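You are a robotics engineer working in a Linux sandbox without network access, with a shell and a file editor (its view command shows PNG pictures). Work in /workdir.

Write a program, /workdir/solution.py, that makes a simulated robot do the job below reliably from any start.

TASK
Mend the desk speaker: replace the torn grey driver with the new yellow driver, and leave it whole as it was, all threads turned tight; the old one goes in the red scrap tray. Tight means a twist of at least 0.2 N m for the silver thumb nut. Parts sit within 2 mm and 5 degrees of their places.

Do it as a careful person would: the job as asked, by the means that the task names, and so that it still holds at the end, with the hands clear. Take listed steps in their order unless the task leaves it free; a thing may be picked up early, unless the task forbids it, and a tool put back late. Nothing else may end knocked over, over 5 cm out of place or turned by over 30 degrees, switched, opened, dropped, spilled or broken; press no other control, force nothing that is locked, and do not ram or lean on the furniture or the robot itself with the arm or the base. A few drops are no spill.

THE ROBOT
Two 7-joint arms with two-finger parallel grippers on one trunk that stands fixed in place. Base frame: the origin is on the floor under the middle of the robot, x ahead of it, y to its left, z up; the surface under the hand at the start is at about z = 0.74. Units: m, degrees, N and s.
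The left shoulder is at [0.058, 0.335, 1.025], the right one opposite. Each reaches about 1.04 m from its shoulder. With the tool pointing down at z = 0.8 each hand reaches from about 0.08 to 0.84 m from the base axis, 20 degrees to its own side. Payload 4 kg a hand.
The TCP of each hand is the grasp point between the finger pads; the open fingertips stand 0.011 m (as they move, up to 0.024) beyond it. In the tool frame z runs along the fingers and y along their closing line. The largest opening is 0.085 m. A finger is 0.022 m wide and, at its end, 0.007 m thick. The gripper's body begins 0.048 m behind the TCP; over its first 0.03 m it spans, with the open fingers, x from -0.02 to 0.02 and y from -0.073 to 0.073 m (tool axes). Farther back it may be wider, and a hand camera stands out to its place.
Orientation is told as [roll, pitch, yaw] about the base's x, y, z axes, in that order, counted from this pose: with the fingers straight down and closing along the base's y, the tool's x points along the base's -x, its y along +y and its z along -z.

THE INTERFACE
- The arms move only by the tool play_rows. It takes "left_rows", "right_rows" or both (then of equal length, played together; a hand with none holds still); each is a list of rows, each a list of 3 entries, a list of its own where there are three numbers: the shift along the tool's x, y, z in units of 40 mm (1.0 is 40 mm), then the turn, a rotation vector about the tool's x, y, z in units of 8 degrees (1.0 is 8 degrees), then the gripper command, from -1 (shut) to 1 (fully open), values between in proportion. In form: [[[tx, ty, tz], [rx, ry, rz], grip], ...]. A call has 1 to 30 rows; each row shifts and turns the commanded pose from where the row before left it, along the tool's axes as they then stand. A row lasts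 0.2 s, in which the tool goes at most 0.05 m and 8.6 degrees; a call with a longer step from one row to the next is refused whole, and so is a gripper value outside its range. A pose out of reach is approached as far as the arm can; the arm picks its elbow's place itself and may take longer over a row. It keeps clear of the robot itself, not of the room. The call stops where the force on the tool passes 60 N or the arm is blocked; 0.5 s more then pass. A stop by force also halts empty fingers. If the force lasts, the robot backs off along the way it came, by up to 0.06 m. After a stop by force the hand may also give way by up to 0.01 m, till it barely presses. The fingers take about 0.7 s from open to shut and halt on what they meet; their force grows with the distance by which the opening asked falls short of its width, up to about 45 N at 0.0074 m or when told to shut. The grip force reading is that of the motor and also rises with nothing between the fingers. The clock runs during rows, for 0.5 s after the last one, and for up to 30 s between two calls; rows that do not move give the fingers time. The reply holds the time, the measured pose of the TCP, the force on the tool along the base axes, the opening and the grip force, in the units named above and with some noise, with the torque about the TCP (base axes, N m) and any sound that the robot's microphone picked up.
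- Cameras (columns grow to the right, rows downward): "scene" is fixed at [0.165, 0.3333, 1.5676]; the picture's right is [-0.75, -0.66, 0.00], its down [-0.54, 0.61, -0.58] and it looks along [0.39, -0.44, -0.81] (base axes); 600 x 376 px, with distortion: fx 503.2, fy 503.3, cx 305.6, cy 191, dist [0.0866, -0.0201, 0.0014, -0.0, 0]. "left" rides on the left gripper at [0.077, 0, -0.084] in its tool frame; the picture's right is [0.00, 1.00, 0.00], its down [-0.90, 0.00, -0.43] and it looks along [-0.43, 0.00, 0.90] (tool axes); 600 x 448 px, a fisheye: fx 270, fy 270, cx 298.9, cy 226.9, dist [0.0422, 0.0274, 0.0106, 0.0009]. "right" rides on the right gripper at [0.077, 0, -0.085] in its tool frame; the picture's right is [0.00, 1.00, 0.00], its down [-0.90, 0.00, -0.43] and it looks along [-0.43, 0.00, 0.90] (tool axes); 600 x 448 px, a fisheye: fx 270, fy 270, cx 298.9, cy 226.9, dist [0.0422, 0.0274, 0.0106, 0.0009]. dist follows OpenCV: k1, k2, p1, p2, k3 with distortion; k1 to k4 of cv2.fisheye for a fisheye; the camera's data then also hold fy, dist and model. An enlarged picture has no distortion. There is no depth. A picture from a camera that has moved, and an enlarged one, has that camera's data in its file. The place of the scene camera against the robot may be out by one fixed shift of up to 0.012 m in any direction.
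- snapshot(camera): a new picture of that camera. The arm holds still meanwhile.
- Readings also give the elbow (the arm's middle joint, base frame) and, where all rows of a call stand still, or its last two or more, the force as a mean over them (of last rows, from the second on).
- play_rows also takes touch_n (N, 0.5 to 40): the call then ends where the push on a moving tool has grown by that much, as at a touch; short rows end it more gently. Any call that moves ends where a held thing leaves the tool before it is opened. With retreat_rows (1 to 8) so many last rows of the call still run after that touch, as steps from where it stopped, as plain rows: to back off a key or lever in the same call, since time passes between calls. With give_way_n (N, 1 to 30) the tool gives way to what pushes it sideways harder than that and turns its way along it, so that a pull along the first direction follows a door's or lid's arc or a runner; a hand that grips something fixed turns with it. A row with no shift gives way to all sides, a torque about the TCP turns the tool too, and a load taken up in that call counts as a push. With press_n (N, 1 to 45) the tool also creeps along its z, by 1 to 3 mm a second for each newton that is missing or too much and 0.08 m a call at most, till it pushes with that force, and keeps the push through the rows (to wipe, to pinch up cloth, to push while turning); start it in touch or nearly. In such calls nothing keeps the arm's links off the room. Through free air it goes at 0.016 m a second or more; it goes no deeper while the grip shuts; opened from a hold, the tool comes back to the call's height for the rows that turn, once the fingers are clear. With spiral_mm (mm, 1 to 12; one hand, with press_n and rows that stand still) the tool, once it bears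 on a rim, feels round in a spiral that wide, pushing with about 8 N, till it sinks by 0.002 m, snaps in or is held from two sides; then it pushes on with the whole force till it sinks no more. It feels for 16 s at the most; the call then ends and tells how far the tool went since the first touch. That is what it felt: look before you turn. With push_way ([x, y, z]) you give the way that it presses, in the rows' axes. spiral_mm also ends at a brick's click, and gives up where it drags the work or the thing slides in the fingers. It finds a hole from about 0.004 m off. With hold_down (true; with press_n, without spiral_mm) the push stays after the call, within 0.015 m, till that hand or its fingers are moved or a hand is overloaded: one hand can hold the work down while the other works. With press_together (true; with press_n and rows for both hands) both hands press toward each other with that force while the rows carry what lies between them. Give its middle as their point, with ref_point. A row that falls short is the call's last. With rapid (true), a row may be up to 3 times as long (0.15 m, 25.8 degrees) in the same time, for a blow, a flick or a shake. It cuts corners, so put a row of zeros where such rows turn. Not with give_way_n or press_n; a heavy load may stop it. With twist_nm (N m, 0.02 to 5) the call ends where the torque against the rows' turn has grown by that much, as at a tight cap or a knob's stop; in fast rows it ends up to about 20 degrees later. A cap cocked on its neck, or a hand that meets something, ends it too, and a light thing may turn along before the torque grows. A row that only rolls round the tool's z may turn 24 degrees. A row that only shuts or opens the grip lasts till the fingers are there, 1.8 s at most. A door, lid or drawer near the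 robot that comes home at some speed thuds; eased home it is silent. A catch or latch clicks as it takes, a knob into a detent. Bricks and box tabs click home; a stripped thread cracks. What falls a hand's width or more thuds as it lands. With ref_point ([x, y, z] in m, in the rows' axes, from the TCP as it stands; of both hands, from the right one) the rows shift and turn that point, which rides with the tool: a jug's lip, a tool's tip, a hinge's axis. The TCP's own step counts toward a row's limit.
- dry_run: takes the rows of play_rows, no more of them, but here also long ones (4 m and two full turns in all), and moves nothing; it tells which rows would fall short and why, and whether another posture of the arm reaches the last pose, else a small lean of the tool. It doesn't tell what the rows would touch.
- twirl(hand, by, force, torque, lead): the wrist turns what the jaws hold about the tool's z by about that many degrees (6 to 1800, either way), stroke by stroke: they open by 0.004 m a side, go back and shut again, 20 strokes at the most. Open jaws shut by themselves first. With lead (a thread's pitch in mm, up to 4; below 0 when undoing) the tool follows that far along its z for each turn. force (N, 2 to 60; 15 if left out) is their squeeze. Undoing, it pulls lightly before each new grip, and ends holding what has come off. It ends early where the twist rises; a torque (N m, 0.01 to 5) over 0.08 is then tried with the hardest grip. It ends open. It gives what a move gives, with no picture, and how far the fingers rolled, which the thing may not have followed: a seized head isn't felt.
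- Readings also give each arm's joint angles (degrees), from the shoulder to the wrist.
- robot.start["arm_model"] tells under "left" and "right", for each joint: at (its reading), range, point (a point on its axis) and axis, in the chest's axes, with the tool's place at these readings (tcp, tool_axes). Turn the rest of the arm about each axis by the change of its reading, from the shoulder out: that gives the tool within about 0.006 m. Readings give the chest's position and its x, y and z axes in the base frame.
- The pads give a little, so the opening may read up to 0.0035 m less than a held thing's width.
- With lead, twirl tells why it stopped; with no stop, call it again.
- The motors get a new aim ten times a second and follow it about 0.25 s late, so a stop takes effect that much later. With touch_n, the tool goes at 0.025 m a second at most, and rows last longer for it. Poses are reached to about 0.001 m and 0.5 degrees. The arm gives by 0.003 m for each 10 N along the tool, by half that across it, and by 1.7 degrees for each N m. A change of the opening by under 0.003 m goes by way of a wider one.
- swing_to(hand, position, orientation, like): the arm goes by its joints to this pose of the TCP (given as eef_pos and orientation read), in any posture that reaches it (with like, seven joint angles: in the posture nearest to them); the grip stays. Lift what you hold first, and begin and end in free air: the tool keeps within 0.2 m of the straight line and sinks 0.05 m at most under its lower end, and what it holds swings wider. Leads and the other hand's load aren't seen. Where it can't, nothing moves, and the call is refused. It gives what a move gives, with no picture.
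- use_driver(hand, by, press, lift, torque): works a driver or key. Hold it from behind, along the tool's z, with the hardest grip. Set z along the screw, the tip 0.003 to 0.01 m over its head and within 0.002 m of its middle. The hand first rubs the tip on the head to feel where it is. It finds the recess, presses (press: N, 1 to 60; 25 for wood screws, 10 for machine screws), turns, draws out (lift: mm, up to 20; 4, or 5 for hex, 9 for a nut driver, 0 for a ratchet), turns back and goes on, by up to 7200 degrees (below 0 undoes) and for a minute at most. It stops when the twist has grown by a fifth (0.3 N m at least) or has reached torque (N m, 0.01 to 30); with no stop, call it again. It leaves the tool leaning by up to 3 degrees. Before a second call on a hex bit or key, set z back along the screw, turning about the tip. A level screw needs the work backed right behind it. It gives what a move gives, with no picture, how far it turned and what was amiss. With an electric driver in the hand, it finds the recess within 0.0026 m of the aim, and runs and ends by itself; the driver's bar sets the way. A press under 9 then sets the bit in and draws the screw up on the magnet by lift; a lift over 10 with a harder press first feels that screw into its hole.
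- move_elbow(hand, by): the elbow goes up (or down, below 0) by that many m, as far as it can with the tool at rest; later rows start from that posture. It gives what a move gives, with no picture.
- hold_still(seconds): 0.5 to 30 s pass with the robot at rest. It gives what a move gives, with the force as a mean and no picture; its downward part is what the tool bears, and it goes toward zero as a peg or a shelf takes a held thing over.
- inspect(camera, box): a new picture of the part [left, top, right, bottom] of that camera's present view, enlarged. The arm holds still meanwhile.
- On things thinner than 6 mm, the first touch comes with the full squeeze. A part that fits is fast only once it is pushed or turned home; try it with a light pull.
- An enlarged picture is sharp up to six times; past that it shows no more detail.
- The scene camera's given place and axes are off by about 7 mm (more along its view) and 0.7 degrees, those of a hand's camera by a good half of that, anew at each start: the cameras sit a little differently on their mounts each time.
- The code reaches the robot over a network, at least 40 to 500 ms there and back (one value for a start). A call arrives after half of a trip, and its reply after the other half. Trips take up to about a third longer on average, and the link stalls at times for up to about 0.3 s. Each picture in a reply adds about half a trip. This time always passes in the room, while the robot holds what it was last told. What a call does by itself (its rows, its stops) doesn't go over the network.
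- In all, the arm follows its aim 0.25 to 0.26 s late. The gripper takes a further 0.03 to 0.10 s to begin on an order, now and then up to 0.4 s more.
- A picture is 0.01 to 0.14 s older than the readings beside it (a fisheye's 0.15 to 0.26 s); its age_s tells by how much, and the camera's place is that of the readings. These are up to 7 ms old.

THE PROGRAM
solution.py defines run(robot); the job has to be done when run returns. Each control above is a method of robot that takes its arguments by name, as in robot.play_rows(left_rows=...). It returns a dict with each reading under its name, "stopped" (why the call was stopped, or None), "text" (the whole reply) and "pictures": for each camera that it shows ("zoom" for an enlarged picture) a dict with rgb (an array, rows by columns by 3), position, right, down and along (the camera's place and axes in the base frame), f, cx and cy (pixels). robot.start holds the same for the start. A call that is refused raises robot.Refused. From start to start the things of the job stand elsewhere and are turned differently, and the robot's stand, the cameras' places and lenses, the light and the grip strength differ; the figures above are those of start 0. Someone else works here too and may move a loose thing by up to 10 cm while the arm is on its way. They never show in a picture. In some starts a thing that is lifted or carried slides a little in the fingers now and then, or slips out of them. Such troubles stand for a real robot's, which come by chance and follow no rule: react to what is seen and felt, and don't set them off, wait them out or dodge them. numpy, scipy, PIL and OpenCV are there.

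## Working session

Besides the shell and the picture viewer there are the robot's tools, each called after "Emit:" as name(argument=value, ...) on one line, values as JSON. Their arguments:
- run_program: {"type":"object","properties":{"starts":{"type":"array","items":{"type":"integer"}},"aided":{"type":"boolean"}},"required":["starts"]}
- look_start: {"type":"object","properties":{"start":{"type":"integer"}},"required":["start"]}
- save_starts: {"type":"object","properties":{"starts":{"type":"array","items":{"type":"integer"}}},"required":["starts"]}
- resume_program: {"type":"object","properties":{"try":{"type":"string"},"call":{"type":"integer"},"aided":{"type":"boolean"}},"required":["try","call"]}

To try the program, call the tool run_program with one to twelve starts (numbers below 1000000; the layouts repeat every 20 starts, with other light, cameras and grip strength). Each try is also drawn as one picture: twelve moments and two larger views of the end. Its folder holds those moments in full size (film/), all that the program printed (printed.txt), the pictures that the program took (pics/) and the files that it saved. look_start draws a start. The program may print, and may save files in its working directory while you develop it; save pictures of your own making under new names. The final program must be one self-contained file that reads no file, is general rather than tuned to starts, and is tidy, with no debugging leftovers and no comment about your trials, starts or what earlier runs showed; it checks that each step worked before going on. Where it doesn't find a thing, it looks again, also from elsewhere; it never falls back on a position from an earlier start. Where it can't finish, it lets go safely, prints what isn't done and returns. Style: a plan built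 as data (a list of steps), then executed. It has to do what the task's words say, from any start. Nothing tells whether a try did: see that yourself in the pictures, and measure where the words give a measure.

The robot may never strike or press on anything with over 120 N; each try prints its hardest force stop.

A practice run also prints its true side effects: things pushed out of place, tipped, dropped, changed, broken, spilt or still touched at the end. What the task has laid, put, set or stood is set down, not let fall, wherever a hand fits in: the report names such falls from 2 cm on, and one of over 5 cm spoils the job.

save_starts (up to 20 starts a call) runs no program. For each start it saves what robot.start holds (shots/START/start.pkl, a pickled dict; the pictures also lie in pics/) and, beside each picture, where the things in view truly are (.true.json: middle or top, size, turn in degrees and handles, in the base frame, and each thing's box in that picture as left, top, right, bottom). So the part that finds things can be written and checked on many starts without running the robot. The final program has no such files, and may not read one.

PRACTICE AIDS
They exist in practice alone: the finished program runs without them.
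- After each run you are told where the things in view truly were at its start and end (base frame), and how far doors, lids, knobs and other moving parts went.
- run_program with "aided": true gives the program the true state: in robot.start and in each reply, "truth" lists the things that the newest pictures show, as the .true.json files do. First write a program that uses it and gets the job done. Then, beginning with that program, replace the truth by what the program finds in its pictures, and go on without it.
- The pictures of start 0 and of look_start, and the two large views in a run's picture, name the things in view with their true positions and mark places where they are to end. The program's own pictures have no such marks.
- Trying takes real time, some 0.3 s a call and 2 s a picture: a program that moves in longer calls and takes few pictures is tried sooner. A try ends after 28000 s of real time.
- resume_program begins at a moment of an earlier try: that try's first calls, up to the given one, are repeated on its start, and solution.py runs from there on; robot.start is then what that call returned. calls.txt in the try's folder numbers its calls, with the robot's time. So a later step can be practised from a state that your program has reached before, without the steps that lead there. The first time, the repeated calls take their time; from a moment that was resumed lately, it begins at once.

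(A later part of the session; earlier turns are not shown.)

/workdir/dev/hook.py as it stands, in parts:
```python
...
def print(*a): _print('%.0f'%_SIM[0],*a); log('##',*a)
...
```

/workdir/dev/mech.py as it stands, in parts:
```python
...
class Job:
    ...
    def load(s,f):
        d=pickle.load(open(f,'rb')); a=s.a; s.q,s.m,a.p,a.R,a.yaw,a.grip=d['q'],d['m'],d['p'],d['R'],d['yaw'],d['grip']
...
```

```bash
cd /workdir; ls dev bak; ls runs; ls runs/034_start214 | head -20; grep -v "view\|search\|fit " runs/034_start214/log.txt | cut -c1-260 | head -70
```

```text
bak:
solution_033.py
src_027
src_028
src_030
src_032

dev:
base.py
ed.py
exp007.py
exp010.py
exp012.py
exp014.py
exp016.py
exp023.py
exp024.py
exp026.py
exp028.py
exp029.py
exp034.py
fit0.py
fit1.py
fit2.py
hook.py
lab.py
lib.py
mech.py
mont.py
pk.py
rec2.py
rec3.py
rep.py
restore.py
smoke.py
survey_run.py
swivel.py
t_bench.py
t_bias.py
t_col.py
t_col2.py
t_dims.py
t_dims2.py
t_fit.py
t_hand.py
t_inhand.py
t_j7.py
t_joint.py
t_lens.py
t_near.py
t_nutyaw.py
t_search.py
t_search2.py
t_set.py
t_show.py
t_sight.py
t_stats.py
t_stray.py
t_stray2.py
t_wall.py
t_way.py
t_z.py
topdown.py
002_start0
003_start0
004_start10
004_start7
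004_start8
005_start0
006_start0
007_start0
008_start0
009_start0
010_start0
011_start0
012_start0
013_start8
015_start10
015_start8
016_start10
017_start10
018_start7
019_start7
020_start0
020_start1
020_start11
020_start12
020_start2
020_start3
020_start4
020_start5
020_start6
020_start9
021_start0
021_start1
021_start3
021_start7
022_start0
022_start1
022_start13
022_start14
022_start3
022_start5
022_start7
022_start9
023_start9
024_start1
024_start13
024_start7
025_start0
025_start14
025_start15
025_start2
025_start4
025_start5
025_start6
025_start7
026_start0
027_start0
027_start11
027_start12
027_start4
027_start5
027_start6
027_start7
027_start9
028_start0
028_start12
028_start17
028_start5
029_start0
029_start17
029_start5
030_start0
030_start17
030_start5
031_start1
031_start12
031_start13
031_start14
031_start15
031_start17
031_start2
031_start3
032_start0
032_start11
032_start16
032_start4
032_start5
032_start6
032_start7
032_start9
033_start211
033_start212
033_start213
033_start214
033_start215
033_start216
033_start217
033_start218
033_start219
033_start220
034_start214
calls.txt
film
film.png
log.txt
pics
printed.txt
s_001.pkl
s_002.pkl
s_004.pkl
s_012.pkl
s_055.pkl
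s_097.pkl
s_107.pkl
s_115.pkl
solution.py
z_004_vantages.pkl
z_006_calibrate.pkl
z_008_calibrate.pkl
z_010_calibrate.pkl
z_012_calibrate.pkl
== stow left hand sim 0 real 0
  1 stow_left_    3.7 [0.3309 0.4204 1.0811] y0 e [0.9 0.4 1.1] [-0.3 -0.  -0.1] F [0.7, -1.4, -0.4] T -0.02 g 0.0852 0.0 j7 175.1 el 0.4541  
joints [-94.3, -9.8, -54.6, 97.4, -8.0, 88.2, -139.7] [0.0575, -0.252, 1.4397]
== take posture sim 4 real 1
joints [78.4, 16.5, 128.5, 99.9, -12.9, 90.6, -128.8] [0.0976, -0.2125, 1.4257]
== survey sim 13 real 5
  3 travel       18.3 [ 0.4688 -0.3503  1.0398] y-187 e [-1.2  0.8 -0.2] [-0.3  0.1 -0.1] F [-0.3, -0.1, -0.8] T -0.03 g 0.0852 0.0 j7 -16.9 el -0.4083  
joints [138.3, -19.0, 130.8, 91.9, 15.0, 76.1, -16.9] [0.1669, -0.4083, 1.4241]
== calibrate sim 18 real 8
  5 travel       20.9 [ 0.4043 -0.3445  1.0094] y-187 e [-0.3  0.3 -0.6] [-0.  -0.2 -0.1] F [0.0, -0.2, -0.2] T 0.04 g 0.0852 0.1 j7 -10.3 el -0.3676  
  7 travel       23.8 [ 0.378  -0.2796  0.9003] y-150 e [-1.3 -1.1  0.3] [-0.1  0.1  0.2] F [-0.1, 0.1, -0.7] T 0.03 g 0.0852 0.0 j7 -1.5 el -0.4067  
  9 travel       27.8 [ 0.4055 -0.3452  0.9607] y-252 e [ 0.9 -0.4  0.7] [-0.2  0.2  0. ] F [-0.4, 0.6, 0.1] T 0.04 g 0.0852 0.0 j7 -75.8 el -0.3712  
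 11 travel       31.8 [ 0.4137 -0.3675  0.8952] y-355 e [ 0.9 -1.2 -0.8] [-0.2 -0.2  0.2] F [-0.3, -0.3, 0.3] T -0.01 g 0.0852 0.1 j7 -175.5 el -0.3757  
joints [153.1, -18.8, 158.3, 117.2, 9.9, 45.4, -175.5] [0.1852, -0.3757, 1.4261]
== unscrew inner nut sim 32 real 17
 13 travel       33.9 [ 0.4123 -0.3691  0.8954] y-356 e [ 0.7  0.2 -0.6] [-0.2 -0.2 -0.1] F [0.8, 0.4, 0.3] T -0.01 g 0.0397 0.1 j7 -175.8 el -0.3743  
 15 lower_over   35.5 [ 0.4114 -0.3691  0.8837] y-356 e [-0.2 -0.   0.1] [-0.2 -0.2 -0.1] F [-0.3, -1.1, 0.5] T -0.03 g 0.0397 0.1 j7 -176.5 el -0.3783  
 16 lower_over   37.1 [ 0.4104 -0.3681  0.866 ] y-356 e [-1.2  1.   0.4] [ 0.2  0.1 -0.1] F [-0.4, -1.1, 0.4] T -0.01 g 0.0397 0.3 j7 -175.6 el -0.376  
 18 grip_nut     39.1 [ 0.4109 -0.3694  0.8667] y-356 e [-0.4 -0.6  1. ] [-0.1  0.1 -0. ] F [0.4, -1.9, 0.2] T 0.0 g 0.0254 40.8 j7 -175.6 el -0.3758  
 19 lean_on      40.7 [ 0.411  -0.3694  0.8666] y-356 e [-0.2 -0.5  6.7] [-0.   0.1 -0.1] F [-3.1, -2.5, 14.6] T 0.04 g 0.0254 40.5 j7 -175.6 el -0.3752  
 20 unscrew      42.5 [ 0.4116 -0.3695  0.866 ] y-296 e [ 0.4 -0.6  6.1] [-0.2 -0.  -0.3] F [-1.9, -3.7, 15.4] T -0.02 g 0.0254 41.1 j7 -129.7 el -0.425  
 21 lean_on      44.1 [ 0.4115 -0.3696  0.866 ] y-296 e [ 0.3 -0.7  0.1] [ 0.  -0.1  0.2] F [1.5, 0.0, 0.0] T -0.01 g 0.0254 41.1 j7 -128.9 el -0.4242  
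 22 grip_nut     45.7 [ 0.4116 -0.3696  0.866 ] y-296 e [ 0.4 -0.7  0.1] [ 0.1 -0.   0.2] F [0.4, -0.3, 0.4] T -0.03 g 0.0254 10.6 j7 -128.8 el -0.4242  
 23 stroke       48.6 [ 0.4106 -0.3699  0.8669] y-136 e [-0.7 -0.9  0.6] [-0.  -0.3  0.2] F [-4.0, -0.7, 2.0] T -0.02 g 0.0254 10.2 j7 -20.9 el -0.6563  
 24 grip_nut     54.4 [ 0.4126 -0.3698  0.8668] y-356 e [ 1.  -0.7  0.6] [-0.2 -0.  -0.3] F [-0.7, -2.6, -0.3] T -0.03 g 0.0259 10.3 j7 -175.9 el -0.3766  
 25 stroke       58.2 [ 0.4112 -0.3701  0.8685] y-136 e [-0.6 -0.9  1.6] [ 0.2 -0.1  0. ] F [-4.3, -0.7, 1.3] T -0.01 g 0.0253 8.1 j7 -22.5 el -0.6607  
 26 grip_nut     63.7 [ 0.4121 -0.3699  0.8672] y-356 e [ 0.5 -0.8  0.4] [0.  0.  0.1] F [0.1, -3.2, 0.5] T -0.02 g 0.0256 9.8 j7 -175.2 el -0.3761  
 27 stroke       67.5 [ 0.411  -0.3707  0.8692] y-136 e [-0.7 -1.5  1.7] [-0.1 -0.1  0.3] F [-3.7, -3.7, 2.2] T -0.03 g 0.0252 8.5 j7 -20.7 el -0.6583  
 28 grip_nut     73.2 [ 0.4122 -0.3701  0.8683] y-356 e [ 0.6 -1.   0.8] [-0.1 -0.1 -0.1] F [0.5, -3.2, -0.5] T -0.04 g 0.0263 9.9 j7 -175.7 el -0.3743  
 29 stroke       77.2 [ 0.4116 -0.3709  0.8691] y-136 e [-0.1 -1.7  0.9] [-0.4  0.2  0.1] F [-1.7, -5.9, 3.1] T -0.02 g 0.0252 8.5 j7 -21.0 el -0.6556  
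 30 grip_nut     83.0 [ 0.4122 -0.3698  0.8692] y-356 e [ 0.6 -0.7  1.1] [-0.1 -0.  -0.3] F [0.6, -3.7, 0.3] T 0.0 g 0.026 10.2 j7 -176.1 el -0.3739  
 31 stroke       86.9 [ 0.4118 -0.3703  0.8702] y-136 e [ 0.1 -1.1  1.3] [-0.3  0.4  0.2] F [-3.8, -5.6, 1.8] T 0.01 g 0.025 8.9 j7 -20.8 el -0.6565  
 32 grip_nut     92.7 [ 0.412  -0.3694  0.8708] y-356 e [ 0.4 -0.3  2.1] [ 0.  -0.2 -0.3] F [0.6, -6.1, 0.9] T -0.04 g 0.026 10.4 j7 -175.5 el -0.3747  
 33 stroke       96.5 [ 0.4114 -0.37    0.8719] y-136 e [-0.3 -0.9  2.3] [-0.3  0.   0. ] F [-0.5, -3.8, 3.0] T -0.02 g 0.0253 7.7 j7 -21.3 el -0.653  
 34 grip_nut    102.2 [ 0.4129 -0.369   0.8699] y-356 e [1.3 0.1 0.6] [ 0.2 -0.3 -0.2] F [-0.4, -3.0, 1.1] T 0.0 g 0.026 10.0 j7 -175.1 el -0.3777  
 35 stroke      106.0 [ 0.4112 -0.3699  0.8714] y-136 e [-0.6 -0.8  1.4] [-0.1  0.3  0.3] F [-2.0, -4.1, 2.3] T 0.03 g 0.0253 8.4 j7 -20.7 el -0.6543  
 36 grip_nut    111.7 [ 0.4123 -0.3691  0.8709] y-356 e [ 0.7 -0.   1. ] [ 0.1 -0.2 -0.1] F [0.1, -2.9, -0.5] T -0.07 g 0.0262 10.4 j7 -175.6 el -0.3777  
 37 stroke      115.5 [ 0.4114 -0.37    0.8727] y-136 e [-0.3 -0.9  2. ] [-0.1 -0.2  0.4] F [-2.5, -5.4, 1.9] T -0.04 g 0.0252 8.3 j7 -21.0 el -0.6582  
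 38 grip_nut    121.5 [ 0.4123 -0.369   0.8714] y-356 e [0.7 0.1 0.9] [ 0.1 -0.1 -0.3] F [0.4, -2.8, 0.7] T -0.01 g 0.0261 10.0 j7 -175.7 el -0.3734  
 39 stroke      125.3 [ 0.4108 -0.3693  0.8726] y-136 e [-0.9 -0.2  1.3] [-0.2  0.2  0.2] F [-1.3, -2.5, 2.5] T 0.02 g 0.0252 7.6 j7 -21.1 el -0.6564  
 40 grip_nut    131.1 [ 0.413  -0.3681  0.8714] y-356 e [1.4 1.  0.3] [ 0.  -0.1 -0.3] F [1.0, -2.9, -0.1] T -0.01 g 0.0261 9.7 j7 -176.0 el -0.3777  
 41 stroke      134.9 [ 0.4113 -0.3686  0.8729] y-136 e [-0.5  0.3  1.1] [ 0.1 -0.1  0.3] F [-2.0, -3.1, 1.3] T -0.03 g 0.0251 7.8 j7 -21.2 el -0.6572  
 42 comes_off   136.1 [ 0.4114 -0.3686  0.8729] y-136 e [-0.4  0.3  1. ] [0.1 0.2 0.4] F [-2.0, -4.2, 1.8] T 0.01 g 0.0251 38.9 j7 -20.9 el -0.6581  
 43 comes_off   137.7 [ 0.4115 -0.3685  0.8729] y-136 e [-0.3  0.4 -1. ] [0.1 0.1 0.5] F [-0.7, -3.0, -3.4] T 0.02 g 0.0251 38.7 j7 -20.8 el -0.6581  
 44 comes_off   139.4 [ 0.4118 -0.3677  0.8734] y-136 e [ 0.   1.2 -2.5] [0.  0.1 0.4] F [0.5, -2.1, -6.1] T 0.05 g 0.0251 38.5 j7 -21.0 el -0.6559  
 45 comes_off   140.4 [ 0.4121 -0.368   0.873 ] y-136 e [ 0.3  0.9 -0.9] [0.2 0.2 0.4] F [-0.4, -3.1, -4.3] T 0.0 g 0.0251 38.5 j7 -20.9 el -0.655  
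 46 grip_nut    146.3 [ 0.4116 -0.3677  0.8723] y-356 e [-0.   1.4  0.6] [ 0.2 -0.2  0. ] F [0.2, 0.4, 0.8] T -0.01 g 0.0261 11.9 j7 -175.3 el -0.3756  
 47 stroke      150.1 [ 0.4123 -0.3671  0.8736] y-136 e [0.7 1.8 1.2] [ 0.2 -0.   0.3] F [3.3, 0.7, -1.0] T -0.01 g 0.0255 11.9 j7 -20.9 el -0.6582  
 48 comes_off   151.3 [ 0.4124 -0.3671  0.8733] y-136 e [0.7 1.5 0.7] [0.2 0.1 0.2] F [3.7, -0.3, 0.8] T -0.04 g 0.0255 38.5 j7 -20.9 el -0.6582  
 49 comes_off   152.9 [ 0.4123 -0.3675  0.8756] y-136 e [0.6 1.1 1. ] [0.2 0.2 0. ] F [1.4, 1.1, -0.7] T -0.01 g 0.0255 39.2 j7 -20.8 el -0.6572  
 50 comes_off   154.6 [ 0.4117 -0.3688  0.8778] y-136 e [-0.  -0.2  1.2] [0.1 0.3 0. ] F [-0.1, -0.2, -0.3] T -0.01 g 0.0255 39.0 j7 -20.7 el -0.6553  
 51 lift        155.6 [ 0.4117 -0.3687  0.8778] y-136 e [-0.  -0.1  1.2] [0.2 0.4 0. ] F [0.0, -0.2, -0.4] T -0.02 g 0.0255 38.9 j7 -20.7 el -0.6553  
 52 lift        157.6 [ 0.4117 -0.3672  0.8877] y-136 e [-0.   1.4  1.1] [0.2 0.4 0. ] F [0.3, -0.3, -1.3] T 0.0 g 0.0255 39.2 j7 -20.3 el -0.6531  
 53 travel      162.6 [ 0.5406 -0.5086  0.7788] y-210 e [0.6 1.4 1.2] [ 0.2 -0.1 -0.1] F [0.2, 0.3, -0.2] T 0.04 g 0.0255 39.0 j7 -62.1 el -0.6773  
 54 set_down    164.6 [ 0.5409 -0.5089  0.7667] y-210 e [ 0.7  0.7 17.1] [ 0.2 -0.1 -0.1] F [-1.2, 0.3, 0.5] T -0.01 g 0.0255 38.9 j7 -62.3 el -0.6779 STOP  the force on the tool changed by as much as was asked; the  
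 55 let_go      166.2 [ 0.5401 -0.5079  0.7868] y-210 e [-0.8  1.   0.1] [-0.3  0.2 -0. ] F [-0.6, 0.2, -0.1] T -0.01 g 0.0384 0.1 j7 -62.1 el -0.6717  
joints [120.5, -75.7, 97.5, 93.4, 76.2, 82.1, -62.1] [0.2798, -0.6717, 1.1326]
== unscrew outer nut sim 166 real 191
 56 travel      172.1 [ 0.3759 -0.2821  0.8961] y-341 e [-1.  -0.4  0.1] [-0.   0.3 -0.1] F [-0.6, 1.2, 0.1] T 0.04 g 0.0384 0.0 j7 -175.4 el -0.3458  
 58 lower_over  173.7 [ 0.3754 -0.2815  0.8838] y-341 e [-1.2 -0.9  0.2] [-0.   0.3 -0.1] F [-0.2, 0.4, 0.5] T 0.0 g 0.0384 0.0 j7 -175.1 el -0.3414  
 59 lower_over  175.3 [ 0.3768 -0.28    0.8654] y-341 e [ 0.2  0.6 -0.2] [ 0.1 -0.3 -0.1] F [0.1, 0.1, 0.3] T 0.0 g 0.0384 0.0 j7 -176.5 el -0.3402  
 61 grip_nut    177.2 [ 0.3772 -0.2805  0.8659] y-341 e [ 0.5 -0.1  0.3] [-0.  -0.2 -0.1] F [1.1, -2.6, 0.0] T -0.03 g 0.0255 40.9 j7 -176.6 el -0.337  
 62 lean_on     178.8 [ 0.3772 -0.2805  0.8659] y-341 e [ 0.5 -0.1  6.3] [ 0.  -0.4 -0.1] F [-2.2, -3.0, 15.1] T -0.1 g 0.0255 41.0 j7 -176.2 el -0.3393  
 63 unscrew     180.7 [ 0.377  -0.2792  0.8639] y-281 e [0.3 1.2 4.3] [-0.2 -0.3  0. ] F [-1.9, -2.0, 10.7] T -0.04 g 0.0249 41.1 j7 -132.7 el -0.39  
 64 lean_on     182.3 [ 0.377  -0.2793  0.8639] y-281 e [ 0.3  1.1 -1.7] [-0.  -0.2  0.1] F [0.7, 3.7, -1.5] T 0.02 g 0.0249 40.1 j7 -132.5 el -0.3903  
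 65 grip_nut    183.8 [ 0.3766 -0.2796  0.8639] y-281 e [-0.1  0.8 -1.7] [ 0.1 -0.1  0.2] F [0.3, 2.8, -0.1] T 0.04 g 0.0249 10.3 j7 -132.2 el -0.3941  
 66 stroke      186.8 [ 0.3776 -0.281   0.8649] y-121 e [ 0.9 -0.7 -0.9] [0.1 0.1 0.1] F [-1.2, -2.0, -0.7] T 0.04 g 0.0249 10.9 j7 -23.6 el -0.5927  
 67 grip_nut    192.0 [ 0.3768 -0.2804  0.8667] y-340 e [0.2 0.2 0.5] [ 0.  -0.1  0. ] F [0.9, -0.3, 0.1] T 0.0 g 0.0256 10.4 j7 -175.6 el -0.3359  
 68 stroke      195.9 [ 0.3759 -0.2806  0.8682] y-120 e [-0.7 -0.1  1.3] [0.1 0.1 0.3] F [-1.7, 1.0, -3.2] T 0.01 g 0.0251 9.1 j7 -21.2 el -0.5909  
 69 grip_nut    201.2 [ 0.3772 -0.2799  0.8683] y-340 e [0.6 0.7 1.5] [-0.1 -0.   0.2] F [-0.8, 2.8, 0.2] T 0.02 g 0.0261 10.8 j7 -175.3 el -0.336  
```

```bash
cd /workdir; ls runs/032_start0 runs/033_start213; cat dev/swivel.py; grep -v "view\|search\|fit " runs/034_start214/log.txt | cut -c1-260 | tail -32; cat runs/034_start214/printed.txt | cut -c1-900 | tail -20
```

```text
runs/032_start0:

runs/033_start213:
calls.txt
film
film.png
pics
printed.txt
solution.py
import pickle,glob,numpy as np,sys
from scipy.spatial.transform import Rotation as Rot
np.set_printoptions(precision=2,suppress=True,linewidth=170)
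L=[(pickle.load(open(f,'rb')),f) for f in glob.glob(sys.argv[1]+'/z_*.pkl')]
L.sort(key=lambda d:d[0]['last']['time'])
S=np.array([0.058,-0.335,1.025])
for d,f in L:
    l=d['last']; p=np.array(l['right_eef_pos']); R=Rot.from_euler('xyz',l['right_orientation'],degrees=True).as_matrix()@np.diag([-1,1,-1.])
    W=p-R[:,2]*0.3095; u=(W-S)/np.linalg.norm(W-S); E=np.array(l['right_elbow'])-S; E-=u*(E@u)
    side=np.cross([0,0,1],u); side/=np.linalg.norm(side); up=np.cross(u,side)
    a=np.degrees(np.arctan2(p[1]+.335,p[0]-.058))
    print('%-14s'%f.split('/')[-1][2:-4],'yaw-az %5.0f'%((l['right_orientation'][2]-a)%360-360),'d %.2f'%np.linalg.norm(W-S),'swivel %4.0f'%np.degrees(np.arctan2(E@side,E@up)),'r %.2f'%np.linalg.norm(E),np.array(l['right_joint angles']).round(0),'cam',(R.T@(d['pic']['position']-p))*1e3)
== remove outer washer sim 319 real 330
108 travel      322.0 [ 0.3771 -0.2806  0.8968] y-248 e [1.  0.2 0.8] [ 0.  -0.1  0. ] F [0.2, 0.4, -0.8] T 0.0 g 0.0336 0.0 j7 -118.9 el -0.4843  
110 lower_over  323.8 [ 0.3759 -0.2814  0.8696] y-248 e [-0.1 -0.4 -0.2] [0.  0.  0.1] F [0.1, 0.4, 0.9] T 0.0 g 0.0336 0.1 j7 -122.1 el -0.4872  
111 lower_over  325.2 [ 0.3754 -0.2816  0.8558] y-248 e [-0.6 -0.6 -0.5] [ 0.  -0.1 -0. ] F [-0.2, 0.4, 0.1] T 0.03 g 0.0334 0.0 j7 -124.1 el -0.4836  
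112 lift        326.4 [ 0.3755 -0.2816  0.856 ] y-248 e [-0.3 -0.4 -0.2] [ 0.  -0.1 -0. ] F [0.6, -0.1, 0.5] T -0.01 g 0.0199 40.4 j7 -124.1 el -0.4836  
113 lift        328.8 [ 0.3752 -0.2813  0.8804] y-248 e [-0.6 -0.1  0.1] [ 0.  -0.1 -0. ] F [-0.6, 0.3, -0.1] T 0.0 g 0.0199 41.1 j7 -120.6 el -0.4881  
115 travel      332.2 [ 0.3076 -0.0812  0.8781] y-270 e [ -2.4  -1.2 100.8] [0.1 0.2 0.2] F [-0.1, 0.1, -0.5] T 0.01 g 0.0199 41.1 j7 -175.3 el -0.3335 STOP the arm fell short 
## remove outer washer: the arm fell short
joints [175.5, -34.6, 113.3, 119.9, 40.7, 52.6, -175.3] [0.2963, -0.3335, 1.3728]
## time: 332.2
left_eef_pos: [0.3308, 0.4202, 1.0812]
left_orientation: [0.0, 0.0, 0.1]
left_ft_force: [0.4, -0.8, 0.2]
left_wrist_torque: [0.04, 0.01, -0.02]
left_finger_gap: 0.0852
left_grasp_force: 0.1
left_joint angles: [68.3, -18.8, 66.4, 104.7, 17.3, 83.4, 174.8]
left_elbow: [0.0184, 0.4559, 1.4248]
right_eef_pos: [0.3076, -0.0812, 0.8781]
right_orientation: [0.2, -0.1, 90.2]
right_ft_force: [-0.1, 0.1, -0.5]
right_wrist_torque: [0.06, 0.01, 0.01]
right_finger_gap: 0.0199
right_grasp_force: 41.1
right_joint angles: [175.5, -34.6, 113.3, 119.9, 40.7, 52.6, -175.3]
right_elbow: [0.2963, -0.3335, 1.3728]
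right hand out of reach, approached as far as the arm can: row 8 (row 8: joint 1, 7 at its end (1 is at the shoulder); short by 0.02 m and 0.0 degrees)
right joints allow a turn about the tool's z of: [0.0, -360.0]
chest position: [-0.0001, 0.0001, 1.0247]
chest axes: [[1.0, 0.0, 0.0], [0.0, 1.0, 0.0], [0.0, 0.0, 1.0]]
## {'stopped': None, 'text': 'right hand would fall short: row 1 (row 1: joint 1, 7 at its end (1 is at the shoulder); short by 0.016 m and 0.0 degrees; another posture of the arm reaches the last pose)', 'right hand would fall short': 'row 1 (row 1: joint 1, 
## right hand would fall short: row 1, 2, 3, 4, 5, 6 (row 1: joint 1, 7 at its end (1 is at the shoulder); short by 0.041 m and 0.0 degrees; no clear posture reaches the last pose from here)
left_ft_force: [0.4, -0.8, 0.2]
left_wrist_torque: [0.04, 0.01, -0.02]
left_finger_gap: 0.0852
left_grasp_force: 0.1
left_joint angles: [68.3, -18.8, 66.4, 104.7, 17.3, 83.4, 174.8]
left_elbow: [0.0184, 0.4559, 1.4248]
right_eef_pos: [0.3076, -0.0812, 0.8781]
right_orientation: [0.2, -0.1, 90.2]
right_ft_force: [-0.1, 0.1, -0.5]
right_wrist_torque: [0.06, 0.01, 0.01]
right_finger_gap: 0.0199
right_grasp_force: 41.1
right_joint angles: [175.5, -34.6, 113.3, 119.9, 40.7, 52.6, -175.3]
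right_elbow: [0.2963, -0.3335, 1.3728]
right hand out of reach, approached as far as the arm can: row 8 (row 8: joint 1, 7 at its end (1 is at the shoulder); short by 0.02 m and 0.0 degrees)
right joints allow a turn about the tool's z of: [0.0, -360.0]
chest position: [-0.0001, 0.0001, 1.0247]
chest axes: [[1.0, 0.0, 0.0], [0.0, 1.0, 0.0], [0.0, 0.0, 1.0]]
332 {'stopped': None, 'text': 'right hand would fall short: row 1 (row 1: joint 1, 7 at its end (1 is at the shoulder); short by 0.016 m and 0.0 degrees; another posture of the arm reaches the last pose)', 'right hand would fall short': 'row 1 (row 1: joint 1, 7 at its end (1 is at the shoulder); short by 0.016 m and 0.0 degrees; another posture of the arm reaches the last pose)', 'truth': [{'name': 'wooden speaker cabinet', 'centre': [0.403, -0.346, 0.796], 'size': [0.2, 0.11, 0.112], 'yaw': -67.0, 'tilt': 0, 'foot_top_z': [0.74, 0.852]}, {'name': 'new yellow driver', 'centre': [0.454, -0.466, 0.758], 'size': [0.056, 0.056, 0.036], 'yaw': -92.0, 'tilt': 0, 'foot_top_z': [0.74, 0.776]}, {'name': 'black clamp plate', 'centre': [0.394, -0.324, 0.82], 'size': [0.122, 0.06, 0.004], 'yaw': -68.0, 'tilt': 0, 'foot_top_z': [0.818, 0.822]}, {'name': 'silver grille', 'centre': [0.394, -0.324, 0.8
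332 right hand would fall short: row 1, 2, 3, 4, 5, 6 (row 1: joint 1, 7 at its end (1 is at the shoulder); short by 0.041 m and 0.0 degrees; no clear posture reaches the last pose from here)
```

```bash
cd /workdir; cat dev/lib.py dev/exp029.py dev/smoke.py dev/t_way.py; ls shots | head -30; diff -r src bak/src_032 && echo same
```

```text
import sys,os,json,glob,pickle,time
for f in sorted(glob.glob('/workdir/src/[a-d]_*.py')): exec(compile(open(f).read(),f,'exec'))
np.set_printoptions(precision=4, suppress=True, linewidth=170)
def load(f):
    d=pickle.load(open(f,'rb')); l=d['last']; o=l['right_orientation']
    v=View(d['pic'],np.array(l['right_eef_pos']),turned(o[2],o[1],o[0])@TOOL_DOWN,l['right_finger_gap']); v.truth=d['truth']; v.name=f.split('/')[-1][2:-4]; v.yaw=o[2]; v.extra=d
    return v
def truth(v,name,near=None):
    c=[t for t in v.truth if name in t['name'] and 'centre' in t]
    if near is not None: c.sort(key=lambda t:np.linalg.norm(np.array(t['centre'][:2])-near[:2]))
    return c[0] if c else None
def draw(v,outline,pose,mount,K=2,im=None):
    if im is None:
        im=cv2.resize(v.data['rgb'],None,fx=K,fy=K,interpolation=cv2.INTER_CUBIC); cv2.putText(im,v.name,(4,24),0,0.9,(0,255,0),2)
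    e=find_edges(v,outline,pose,mount,0.001)
    if e:
        uv=v.project(placed(e[0],pose),mount)
        for a,b,n,s in zip(uv,e[1],e[2],e[3]):
            ok=s and abs((a-b)@n)<1.2
            cv2.circle(im,tuple(np.round(((a+.5)*K-.5)*8).astype(int)),12,(0,255,0) if ok else (255,0,255),-1,cv2.LINE_AA,3)
    return im
def sheet(ims,cols=3,W=600,out='/tmp/m.png'):
    ims=[cv2.resize(i,(W,int(W*i.shape[0]/i.shape[1])),interpolation=cv2.INTER_AREA) for i in ims]
    H=max(i.shape[0] for i in ims); ims=[np.pad(i,((0,H-i.shape[0]),(0,0),(0,0))) for i in ims]
    while len(ims)%cols: ims.append(ims[0]*0)
    cv2.imwrite(out,np.vstack([np.hstack(ims[i:i+cols]) for i in range(0,len(ims),cols)])[...,::-1])
def things(s):
    T={}
    for c in('right','left','scene'):
        for t in json.load(open(f'/workdir/shots/{s}/pics/000_{c}.true.json'))['things']: T.setdefault(t['name'],t)
    return T
def startview(s,side='right'):
    d=pickle.load(open(f'/workdir/shots/{s}/start.pkl','rb')); o=d[side+'_orientation']
    v=View(d['pictures'][side],np.array(d[side+'_eef_pos']),turned(o[2],o[1],o[0])@TOOL_DOWN,d[side+'_finger_gap']); v.name=str(s); v.truth=list(things(s).values()); return v
STARTS=list(range(20))+list(range(100,120))
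ATTEMPTS=3
def run(robot):
    job=Job(robot); rng=np.random.default_rng(int(abs(robot.start['right_eef_pos'][1])*1e4))
    for step in PLAN[:4]: perform(job,*step)
    try:
        lab(job,'new driver',2,rng)
        perform(job,*PLAN[4]); lab(job,'inner nut',3,rng)
        perform(job,*PLAN[6]); lab(job,'inner washer',2,rng)
    except SystemExit: pass
    job.withdraw()
# runs the recovery code against a stand-in robot with recorded pictures, to catch plain errors
from lib import *
exec(compile(open('/workdir/src/e_job.py').read(),'e_job','exec'))
R='/workdir/runs/028_start17/'
S=pickle.load(open(sorted(glob.glob(R+'s_*.pkl'))[3],'rb'))
wide=load(glob.glob(R+'z_028_*')[0]); zoom=load(glob.glob(R+'z_030_*')[0])
class Fake:
    class Refused(Exception): pass
    start=wide.extra['last']
job=Job(Fake()); job.mount,job.cabinet,job.tray=S['mount'],S['cabinet'],S['tray']; job.bench.mat,job.bench.bare,job.bench.ever_bare=S['bench']
def view(s,box=None):
    if box is not None: print('box',box)
    return copy(wide if box is None else zoom)
def play(s,rows,trust=0,**o):
    s.reply=dict(s.reply); s.reply['right_eef_pos']=s.aim; s.reply['right_finger_gap']=max(s.opening,0.055); return 'touch' if o.get('touch_n')==3 else None
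Hand.view,Hand.play=view,play
job.parts['new driver'].pose=np.array([.52,-.348,TABLE,0,0,0]); p=job.parts[sys.argv[1]]; p.lost=True; p.fitted=False; p.pose=np.array([.374,-.196,TABLE,0,0,0])
t=time.time()
try: print(job.hunt(p)); job.retrieve(p) if len(sys.argv)>2 else 0
except Trouble as e: print(e)
print(time.time()-t)
from lib import *
exec(compile(open('/workdir/src/e_job.py').read(),'e_job','exec'))
for R in ('030_start17','030_start0','030_start5'):
    R='/workdir/runs/%s/'%R
    S=pickle.load(open(sorted(glob.glob(R+'s_*.pkl'))[-2],'rb'))
    wide=load(sorted(glob.glob(R+'z_*'))[0])
    class Fake:
        class Refused(Exception): pass
        start=wide.extra['last']
    job=Job(Fake()); job.mount,job.cabinet,job.tray=S['mount'],S['cabinet'],S['tray']; job.bench.mat,job.bench.bare,job.bench.ever_bare=S['bench']
    for n,(f,p,l,r) in S['parts'].items():
        q=job.parts[n]; q.fitted,q.pose,q.laid,q.raised=f,p,l,r
    print(R,job.cabinet)
    for name in ('inner nut','new driver'):
        part=job.parts[name]; part.lost=True
        r=part.width/2+0.002
        for loc in ((0,0.055+r),(0,-0.055-r),(0.1+r,0),(-0.1-r,0)):
            xy=job.cabinet[:2]+turned(job.cabinet[5])[:2,:2]@loc
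            out=[]
            for pitch,yaw in ((0,0),(-180,0),(part.kind.lies[0][0],job.cabinet[5]),(part.kind.lies[0][0],job.cabinet[5]+90)):
                pose=np.array([*xy,TABLE+section(part.kind,pitch)[2],0,pitch,yaw])
                y,a,b=job.way_to_take(part,pose)
                floor=pose-(0,0,section(part.kind,pose[4])[2],0,0,0)
                room=job.bench.best_yaw(job.boxes(),part.kind,floor,np.array([y]),0,a)[1]
                out.append('%4d: y%4d %3d>%3d r%4.0f'%(pitch,nearest(y-job.cabinet[5],0),a,b,room*1e3))
            print(name[:9],np.round(xy,2),' | '.join(out))
        t=time.time()
        print([None if p is None else np.round([p[0],p[1],p[5]-bearing(p)],2).tolist() for p in [job.bench.plots(job.boxes(),[part.kind],job.seat(part),-270,ts)[0] for ts in ({0},{0,50},{0,-30},{0,12,-30},{0,-12,-30})]],'%.1f'%(time.time()-t))
        part.lost=False
0
1
10
100
101
102
103
104
105
106
107
108
109
11
110
111
112
113
114
115
116
117
118
119
12
13
14
15
16
17
same
```

```bash
cd /workdir; for r in 004_start8 013_start8 015_start8 015_start10 016_start10 017_start10; do echo "== $r"; ls runs/$r | head -12 | tr '\n' ' '; echo; cut -c1-220 runs/$r/printed.txt | tail -12; done; python3 - <<'E'
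import json
for s in (8,108,10,110):
    T={}
    for c in('right','left','scene'):
        for t in json.load(open(f'/workdir/shots/{s}/pics/000_{c}.true.json'))['things']: T.setdefault(t['name'],t)
    print(s)
    for n,t in T.items():
        if any(k in n for k in ('cabinet','driver','tray')): print('  ',n,t.get('centre'),t.get('yaw'),t.get('tilt'))
E
```

```text
== 004_start8
calls.txt film.png printed.txt solution.py 
[]
STOP stopped in row 9 (right hand): the arm was blocked; the commanded pose is now the measured one
[]
== 013_start8
pics 
== 015_start8
calls.txt film.png printed.txt solution.py z_002_start.pkl z_004_above.pkl z_008_lift.pkl z_010_lift.pkl z_012_lift.pkl z_014_aside.pkl z_017_end.pkl 
  6 run          12.5 [ 0.4518 -0.1686  0.8658] y-293 e [-0.1  0.5  0.2] [ 0.1 -0.   0.1] F [0.1, 0.6, -0.3] T 0.0 g 0.026 45.1 j7 -128.9 el -0.2394  
  7 run          14.7 [ 0.4519 -0.1694  0.8857] y-293 e [-0.  -0.3  0.1] [ 0.   0.  -0.1] F [-0.7, -0.1, -12.9] T -0.01 g 0.026 44.7 j7 -129.5 el -0.2441  
{'name': 'wooden speaker cabinet', 'centre': [0.432, -0.161, 0.815], 'size': [0.2, 0.11, 0.112], 'yaw': -23.0, 'tilt': 2, 'foot_top_z': [0.756, 0.874]} None
  9 run          17.0 [ 0.4514 -0.1694  0.905 ] y-293 e [-0.5 -0.2 -0.6] [-0.1  0.  -0.1] F [-0.9, -0.5, -13.4] T 0.03 g 0.026 44.7 j7 -130.0 el -0.2466  
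{'name': 'wooden speaker cabinet', 'centre': [0.432, -0.161, 0.834], 'size': [0.2, 0.11, 0.112], 'yaw': -23.0, 'tilt': 2, 'foot_top_z': [0.776, 0.893]} None
 11 run          19.3 [ 0.4519 -0.1689  0.9254] y-293 e [ 0.1  0.3 -0. ] [-0.  -0.1 -0.1] F [-0.3, -0.9, -12.8] T 0.0 g 0.026 44.9 j7 -130.3 el -0.2538  
{'name': 'wooden speaker cabinet', 'centre': [0.432, -0.16, 0.855], 'size': [0.2, 0.11, 0.112], 'yaw': -23.0, 'tilt': 2, 'foot_top_z': [0.796, 0.913]} None
 13 run          23.4 [ 0.4324 -0.2986  0.9254] y-293 e [ 0.6  0.5 -0. ] [-0.  -0.1 -0.1] F [0.1, 1.1, -13.3] T 0.03 g 0.026 45.1 j7 -112.1 el -0.3028  
{'name': 'wooden speaker cabinet', 'centre': [0.413, -0.29, 0.855], 'size': [0.2, 0.11, 0.112], 'yaw': -23.0, 'tilt': 2, 'foot_top_z': [0.796, 0.913]} None
 15 run          27.1 [ 0.4328 -0.299   0.8671] y-293 e [ 0.8 -0.   7.1] [ 0.2  0.6 -0. ] F [0.5, -0.4, -10.6] T -0.06 g 0.026 44.8 j7 -109.1 el -0.2934 STOP in row 14 (right hand): the force on the tool changed by as mu
 16 run          33.1 [ 0.4275 -0.1598  1.001 ] y-155 e [-2.5  0.2  1. ] [-0.3 -0.5 -0.2] F [0.7, 0.0, 0.6] T -0.01 g 0.0391 0.0 j7 -3.4 el -0.302  
{'name': 'wooden speaker cabinet', 'centre': [0.412, -0.29, 0.796], 'size': [0.2, 0.11, 0.112], 'yaw': -23.0, 'tilt': 0, 'foot_top_z': [0.74, 0.852]} None
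== 015_start10
calls.txt film.png printed.txt solution.py z_002_start.pkl z_004_above.pkl z_008_lift.pkl z_010_lift.pkl z_012_lift.pkl z_014_aside.pkl z_017_end.pkl 
  6 run          12.6 [ 0.5109 -0.3153  0.8801] y-290 e [-0.2 -0.6 -2.3] [ 0.1 -0.1 -0. ] F [0.6, 0.5, -2.9] T -0.13 g 0.0269 39.1 j7 -106.2 el -0.3072  
  7 run          15.6 [ 0.5102 -0.315   0.9019] y-290 e [-1.  -0.3 -0.5] [-0.  -0.1  0. ] F [1.1, 0.4, -12.9] T 0.0 g 0.0269 39.2 j7 -106.8 el -0.3093  
{'name': 'wooden speaker cabinet', 'centre': [0.497, -0.308, 0.832], 'size': [0.2, 0.11, 0.112], 'yaw': -19.0, 'tilt': 8, 'foot_top_z': [0.762, 0.901]} {'name': 'new yellow driver', 'centre': [0.599, -0.325, 0.781], 'siz
  9 run          18.0 [ 0.5104 -0.3149  0.9219] y-290 e [-0.5 -0.1 -0.3] [-0.  -0.1  0. ] F [0.7, 0.5, -13.0] T -0.02 g 0.0269 38.7 j7 -107.1 el -0.305  
{'name': 'wooden speaker cabinet', 'centre': [0.497, -0.308, 0.852], 'size': [0.2, 0.11, 0.112], 'yaw': -19.0, 'tilt': 8, 'foot_top_z': [0.782, 0.921]} {'name': 'new yellow driver', 'centre': [0.599, -0.325, 0.801], 'siz
 11 run          20.4 [ 0.5115 -0.3148  0.9424] y-290 e [0.8 0.  0.3] [-0.  -0.1  0. ] F [-0.1, 1.1, -12.6] T 0.0 g 0.0269 38.3 j7 -107.3 el -0.3072  
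{'name': 'wooden speaker cabinet', 'centre': [0.498, -0.308, 0.872], 'size': [0.2, 0.11, 0.112], 'yaw': -19.0, 'tilt': 8, 'foot_top_z': [0.803, 0.942]} {'name': 'new yellow driver', 'centre': [0.6, -0.325, 0.821], 'size'
 13 run          22.8 [ 0.4736 -0.3018  0.942 ] y-290 e [ 0.2 -0.7 -0.2] [-0.2  0.2 -0. ] F [0.2, -0.4, -12.8] T -0.01 g 0.0269 39.0 j7 -109.8 el -0.307  
{'name': 'wooden speaker cabinet', 'centre': [0.459, -0.296, 0.872], 'size': [0.2, 0.11, 0.112], 'yaw': -19.0, 'tilt': 8, 'foot_top_z': [0.802, 0.941]} {'name': 'new yellow driver', 'centre': [0.561, -0.312, 0.82], 'size
 15 run          26.6 [ 0.4735 -0.3014  0.8808] y-290 e [ 0.1 -0.1 20.8] [-0.2  0.1  0. ] F [0.0, 0.4, -11.1] T -0.02 g 0.0269 38.9 j7 -108.5 el -0.2987 STOP in row 15 (right hand): the force on the tool changed by as mu
 16 run          32.0 [ 0.4958 -0.3086  0.9998] y-177 e [-0.2  0.4 -0.2] [ 0.2  0.  -0.1] F [0.1, 0.1, 0.8] T -0.01 g 0.0404 0.0 j7 -2.3 el -0.3445  
{'name': 'wooden speaker cabinet', 'centre': [0.46, -0.295, 0.81], 'size': [0.2, 0.11, 0.112], 'yaw': -19.0, 'tilt': 8, 'foot_top_z': [0.74, 0.88]} {'name': 'new yellow driver', 'centre': [0.563, -0.312, 0.759], 'size': 
== 016_start10
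calls.txt film.png printed.txt solution.py z_002_start.pkl z_004_above.pkl z_005_above.pkl z_007_near.pkl z_010_grip.pkl z_012_pull.pkl z_014_pull.pkl z_016_pull.pkl 
 11 run          20.5 [ 0.6105 -0.3301  0.7749] y-201 e [-0.3 -1.1  0.1] [ 0.2  0.  -0.1] F [-0.9, 0.1, -0.4] T 0.02 g 0.0001 28.2 j7 -25.7 el -0.3558  
     ([0.432, -0.265, 0.81], 9.0, 8) ([0.533, -0.233, 0.759], 5)
 13 run          22.4 [ 0.6184 -0.3323  0.7747] y-201 e [ 0.2 -0.2 -0.1] [-0.3  0.1 -0.1] F [-0.8, 0.1, 0.3] T 0.01 g 0.0001 28.6 j7 -25.8 el -0.3542  
     ([0.426, -0.265, 0.81], 10.0, 8) ([0.526, -0.233, 0.759], 6)
 15 run          24.2 [ 0.6254 -0.3349  0.7741] y-201 e [-0.3  0.1 -0.7] [-0.3  0.1 -0.1] F [-0.4, 0.5, -0.3] T 0.0 g 0.0001 28.8 j7 -25.4 el -0.3595  
     ([0.421, -0.266, 0.81], 10.0, 8) ([0.521, -0.233, 0.759], 4)
 17 run          26.0 [ 0.6337 -0.3383  0.7745] y-201 e [ 0.6 -0.5 -0.1] [-0.3  0.1 -0.1] F [-0.1, -0.5, -0.2] T 0.02 g 0.0001 28.6 j7 -25.0 el -0.3567  
     ([0.418, -0.267, 0.81], 10.0, 8) ([0.518, -0.234, 0.76], 6)
 19 run          27.8 [ 0.6409 -0.3412  0.7746] y-201 e [ 0.2 -0.4 -0. ] [ 0.2  0.  -0.1] F [0.9, 0.6, 0.1] T -0.03 g 0.0001 28.2 j7 -24.1 el -0.364  
     ([0.416, -0.267, 0.81], 10.0, 8) ([0.515, -0.235, 0.759], 3)
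 21 run          30.6 [ 0.6411 -0.3422  0.9014] y-201 e [ 0.3 -1.3  1.4] [ 0.2  0.  -0.1] F [-1.1, 0.5, 0.4] T 0.0 g 0.0703 0.1 j7 -23.6 el -0.3681  
     ([0.41, -0.268, 0.811], 10.0, 9) ([0.509, -0.236, 0.762], 7)
== 017_start10
calls.txt film.png printed.txt solution.py z_002_above.pkl z_004_near.pkl z_006_grip.pkl z_008_above.pkl z_010_near.pkl z_012_grip.pkl z_014_pull.pkl z_016_pull.pkl 
 11 run          17.6 [ 0.5783 -0.3084  0.7862] y-195 e [2.5 1.2 4.5] [ 0.  -0.7  0. ] F [2.9, -1.3, 3.1] T -0.04 g 0.0484 37.7 j7 -24.1 el -0.349  
     ([0.458, -0.291, 0.815], -14.0, 12) ([0.558, -0.303, 0.761], 12)
 13 run          19.7 [ 0.5878 -0.3118  0.7841] y-195 e [2.3 0.3 2.4] [ 0.1 -0.5  0.1] F [1.3, -0.1, -0.3] T 0.0 g 0.0 28.5 j7 -23.4 el -0.3484 STOP in row 5 (right hand): the held thing left the tool; the commanded pose
     ([0.457, -0.29, 0.816], -14.0, 12) ([0.553, -0.302, 0.761], 12)
 15 run          20.9 [ 0.59   -0.3123  0.7846] y-195 e [-7.5  2.1  0.5] [ 0.1 -0.   0. ] F [0.2, 0.6, 0.1] T 0.01 g 0.0 31.0 j7 -23.2 el -0.3516 STOP in row 3 (right hand): the held thing left the tool; the commanded po
     ([0.457, -0.29, 0.816], -14.0, 12) ([0.553, -0.302, 0.761], 12)
 17 run          22.7 [ 0.5993 -0.3149  0.7855] y-195 e [-0.4 -0.   0.9] [ 0.1 -0.  -0. ] F [0.3, 0.8, 1.4] T 0.01 g 0.0 31.8 j7 -22.7 el -0.351  
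     ([0.457, -0.29, 0.816], -14.0, 12) ([0.553, -0.302, 0.761], 12)
 19 run          24.5 [ 0.6092 -0.3168  0.7855] y-195 e [-0.   0.7  0.7] [ 0.1 -0.  -0. ] F [0.3, -0.7, 0.2] T 0.01 g 0.0 31.4 j7 -22.3 el -0.3505  
     ([0.457, -0.29, 0.816], -14.0, 12) ([0.553, -0.302, 0.761], 12)
 21 run          27.3 [ 0.6102 -0.3166  0.9021] y-195 e [1.  0.7 2.1] [ 0.1 -0.1  0. ] F [-0.6, 0.0, 1.0] T -0.02 g 0.0704 0.1 j7 -20.9 el -0.3532  
     ([0.457, -0.29, 0.816], -14.0, 12) ([0.553, -0.302, 0.761], 12)
8
   wooden speaker cabinet [0.43, -0.16, 0.796] -23.0 0
   torn grey driver [0.408, -0.15, 0.8] -23.0 0
   red scrap tray [0.423, 0.092, 0.755] -76.0 0
108
   wooden speaker cabinet [0.431, -0.159, 0.796] -23.0 0
   torn grey driver [0.408, -0.15, 0.8] -23.0 0
   red scrap tray [0.423, 0.092, 0.755] -76.0 0
10
   wooden speaker cabinet [0.5, -0.313, 0.812] -21.0 10
   new yellow driver [0.605, -0.333, 0.763] -79.0 8
   torn grey driver [0.477, -0.305, 0.812] -25.0 10
   red scrap tray [0.517, -0.132, 0.755] 27.0 0
110
   wooden speaker cabinet [0.502, -0.311, 0.81] -21.0 8
   torn grey driver [0.479, -0.302, 0.81] -39.0 8
   red scrap tray [0.517, -0.132, 0.755] 27.0 0cut: runs/013_start8/printed.txt: No such file or directory
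```

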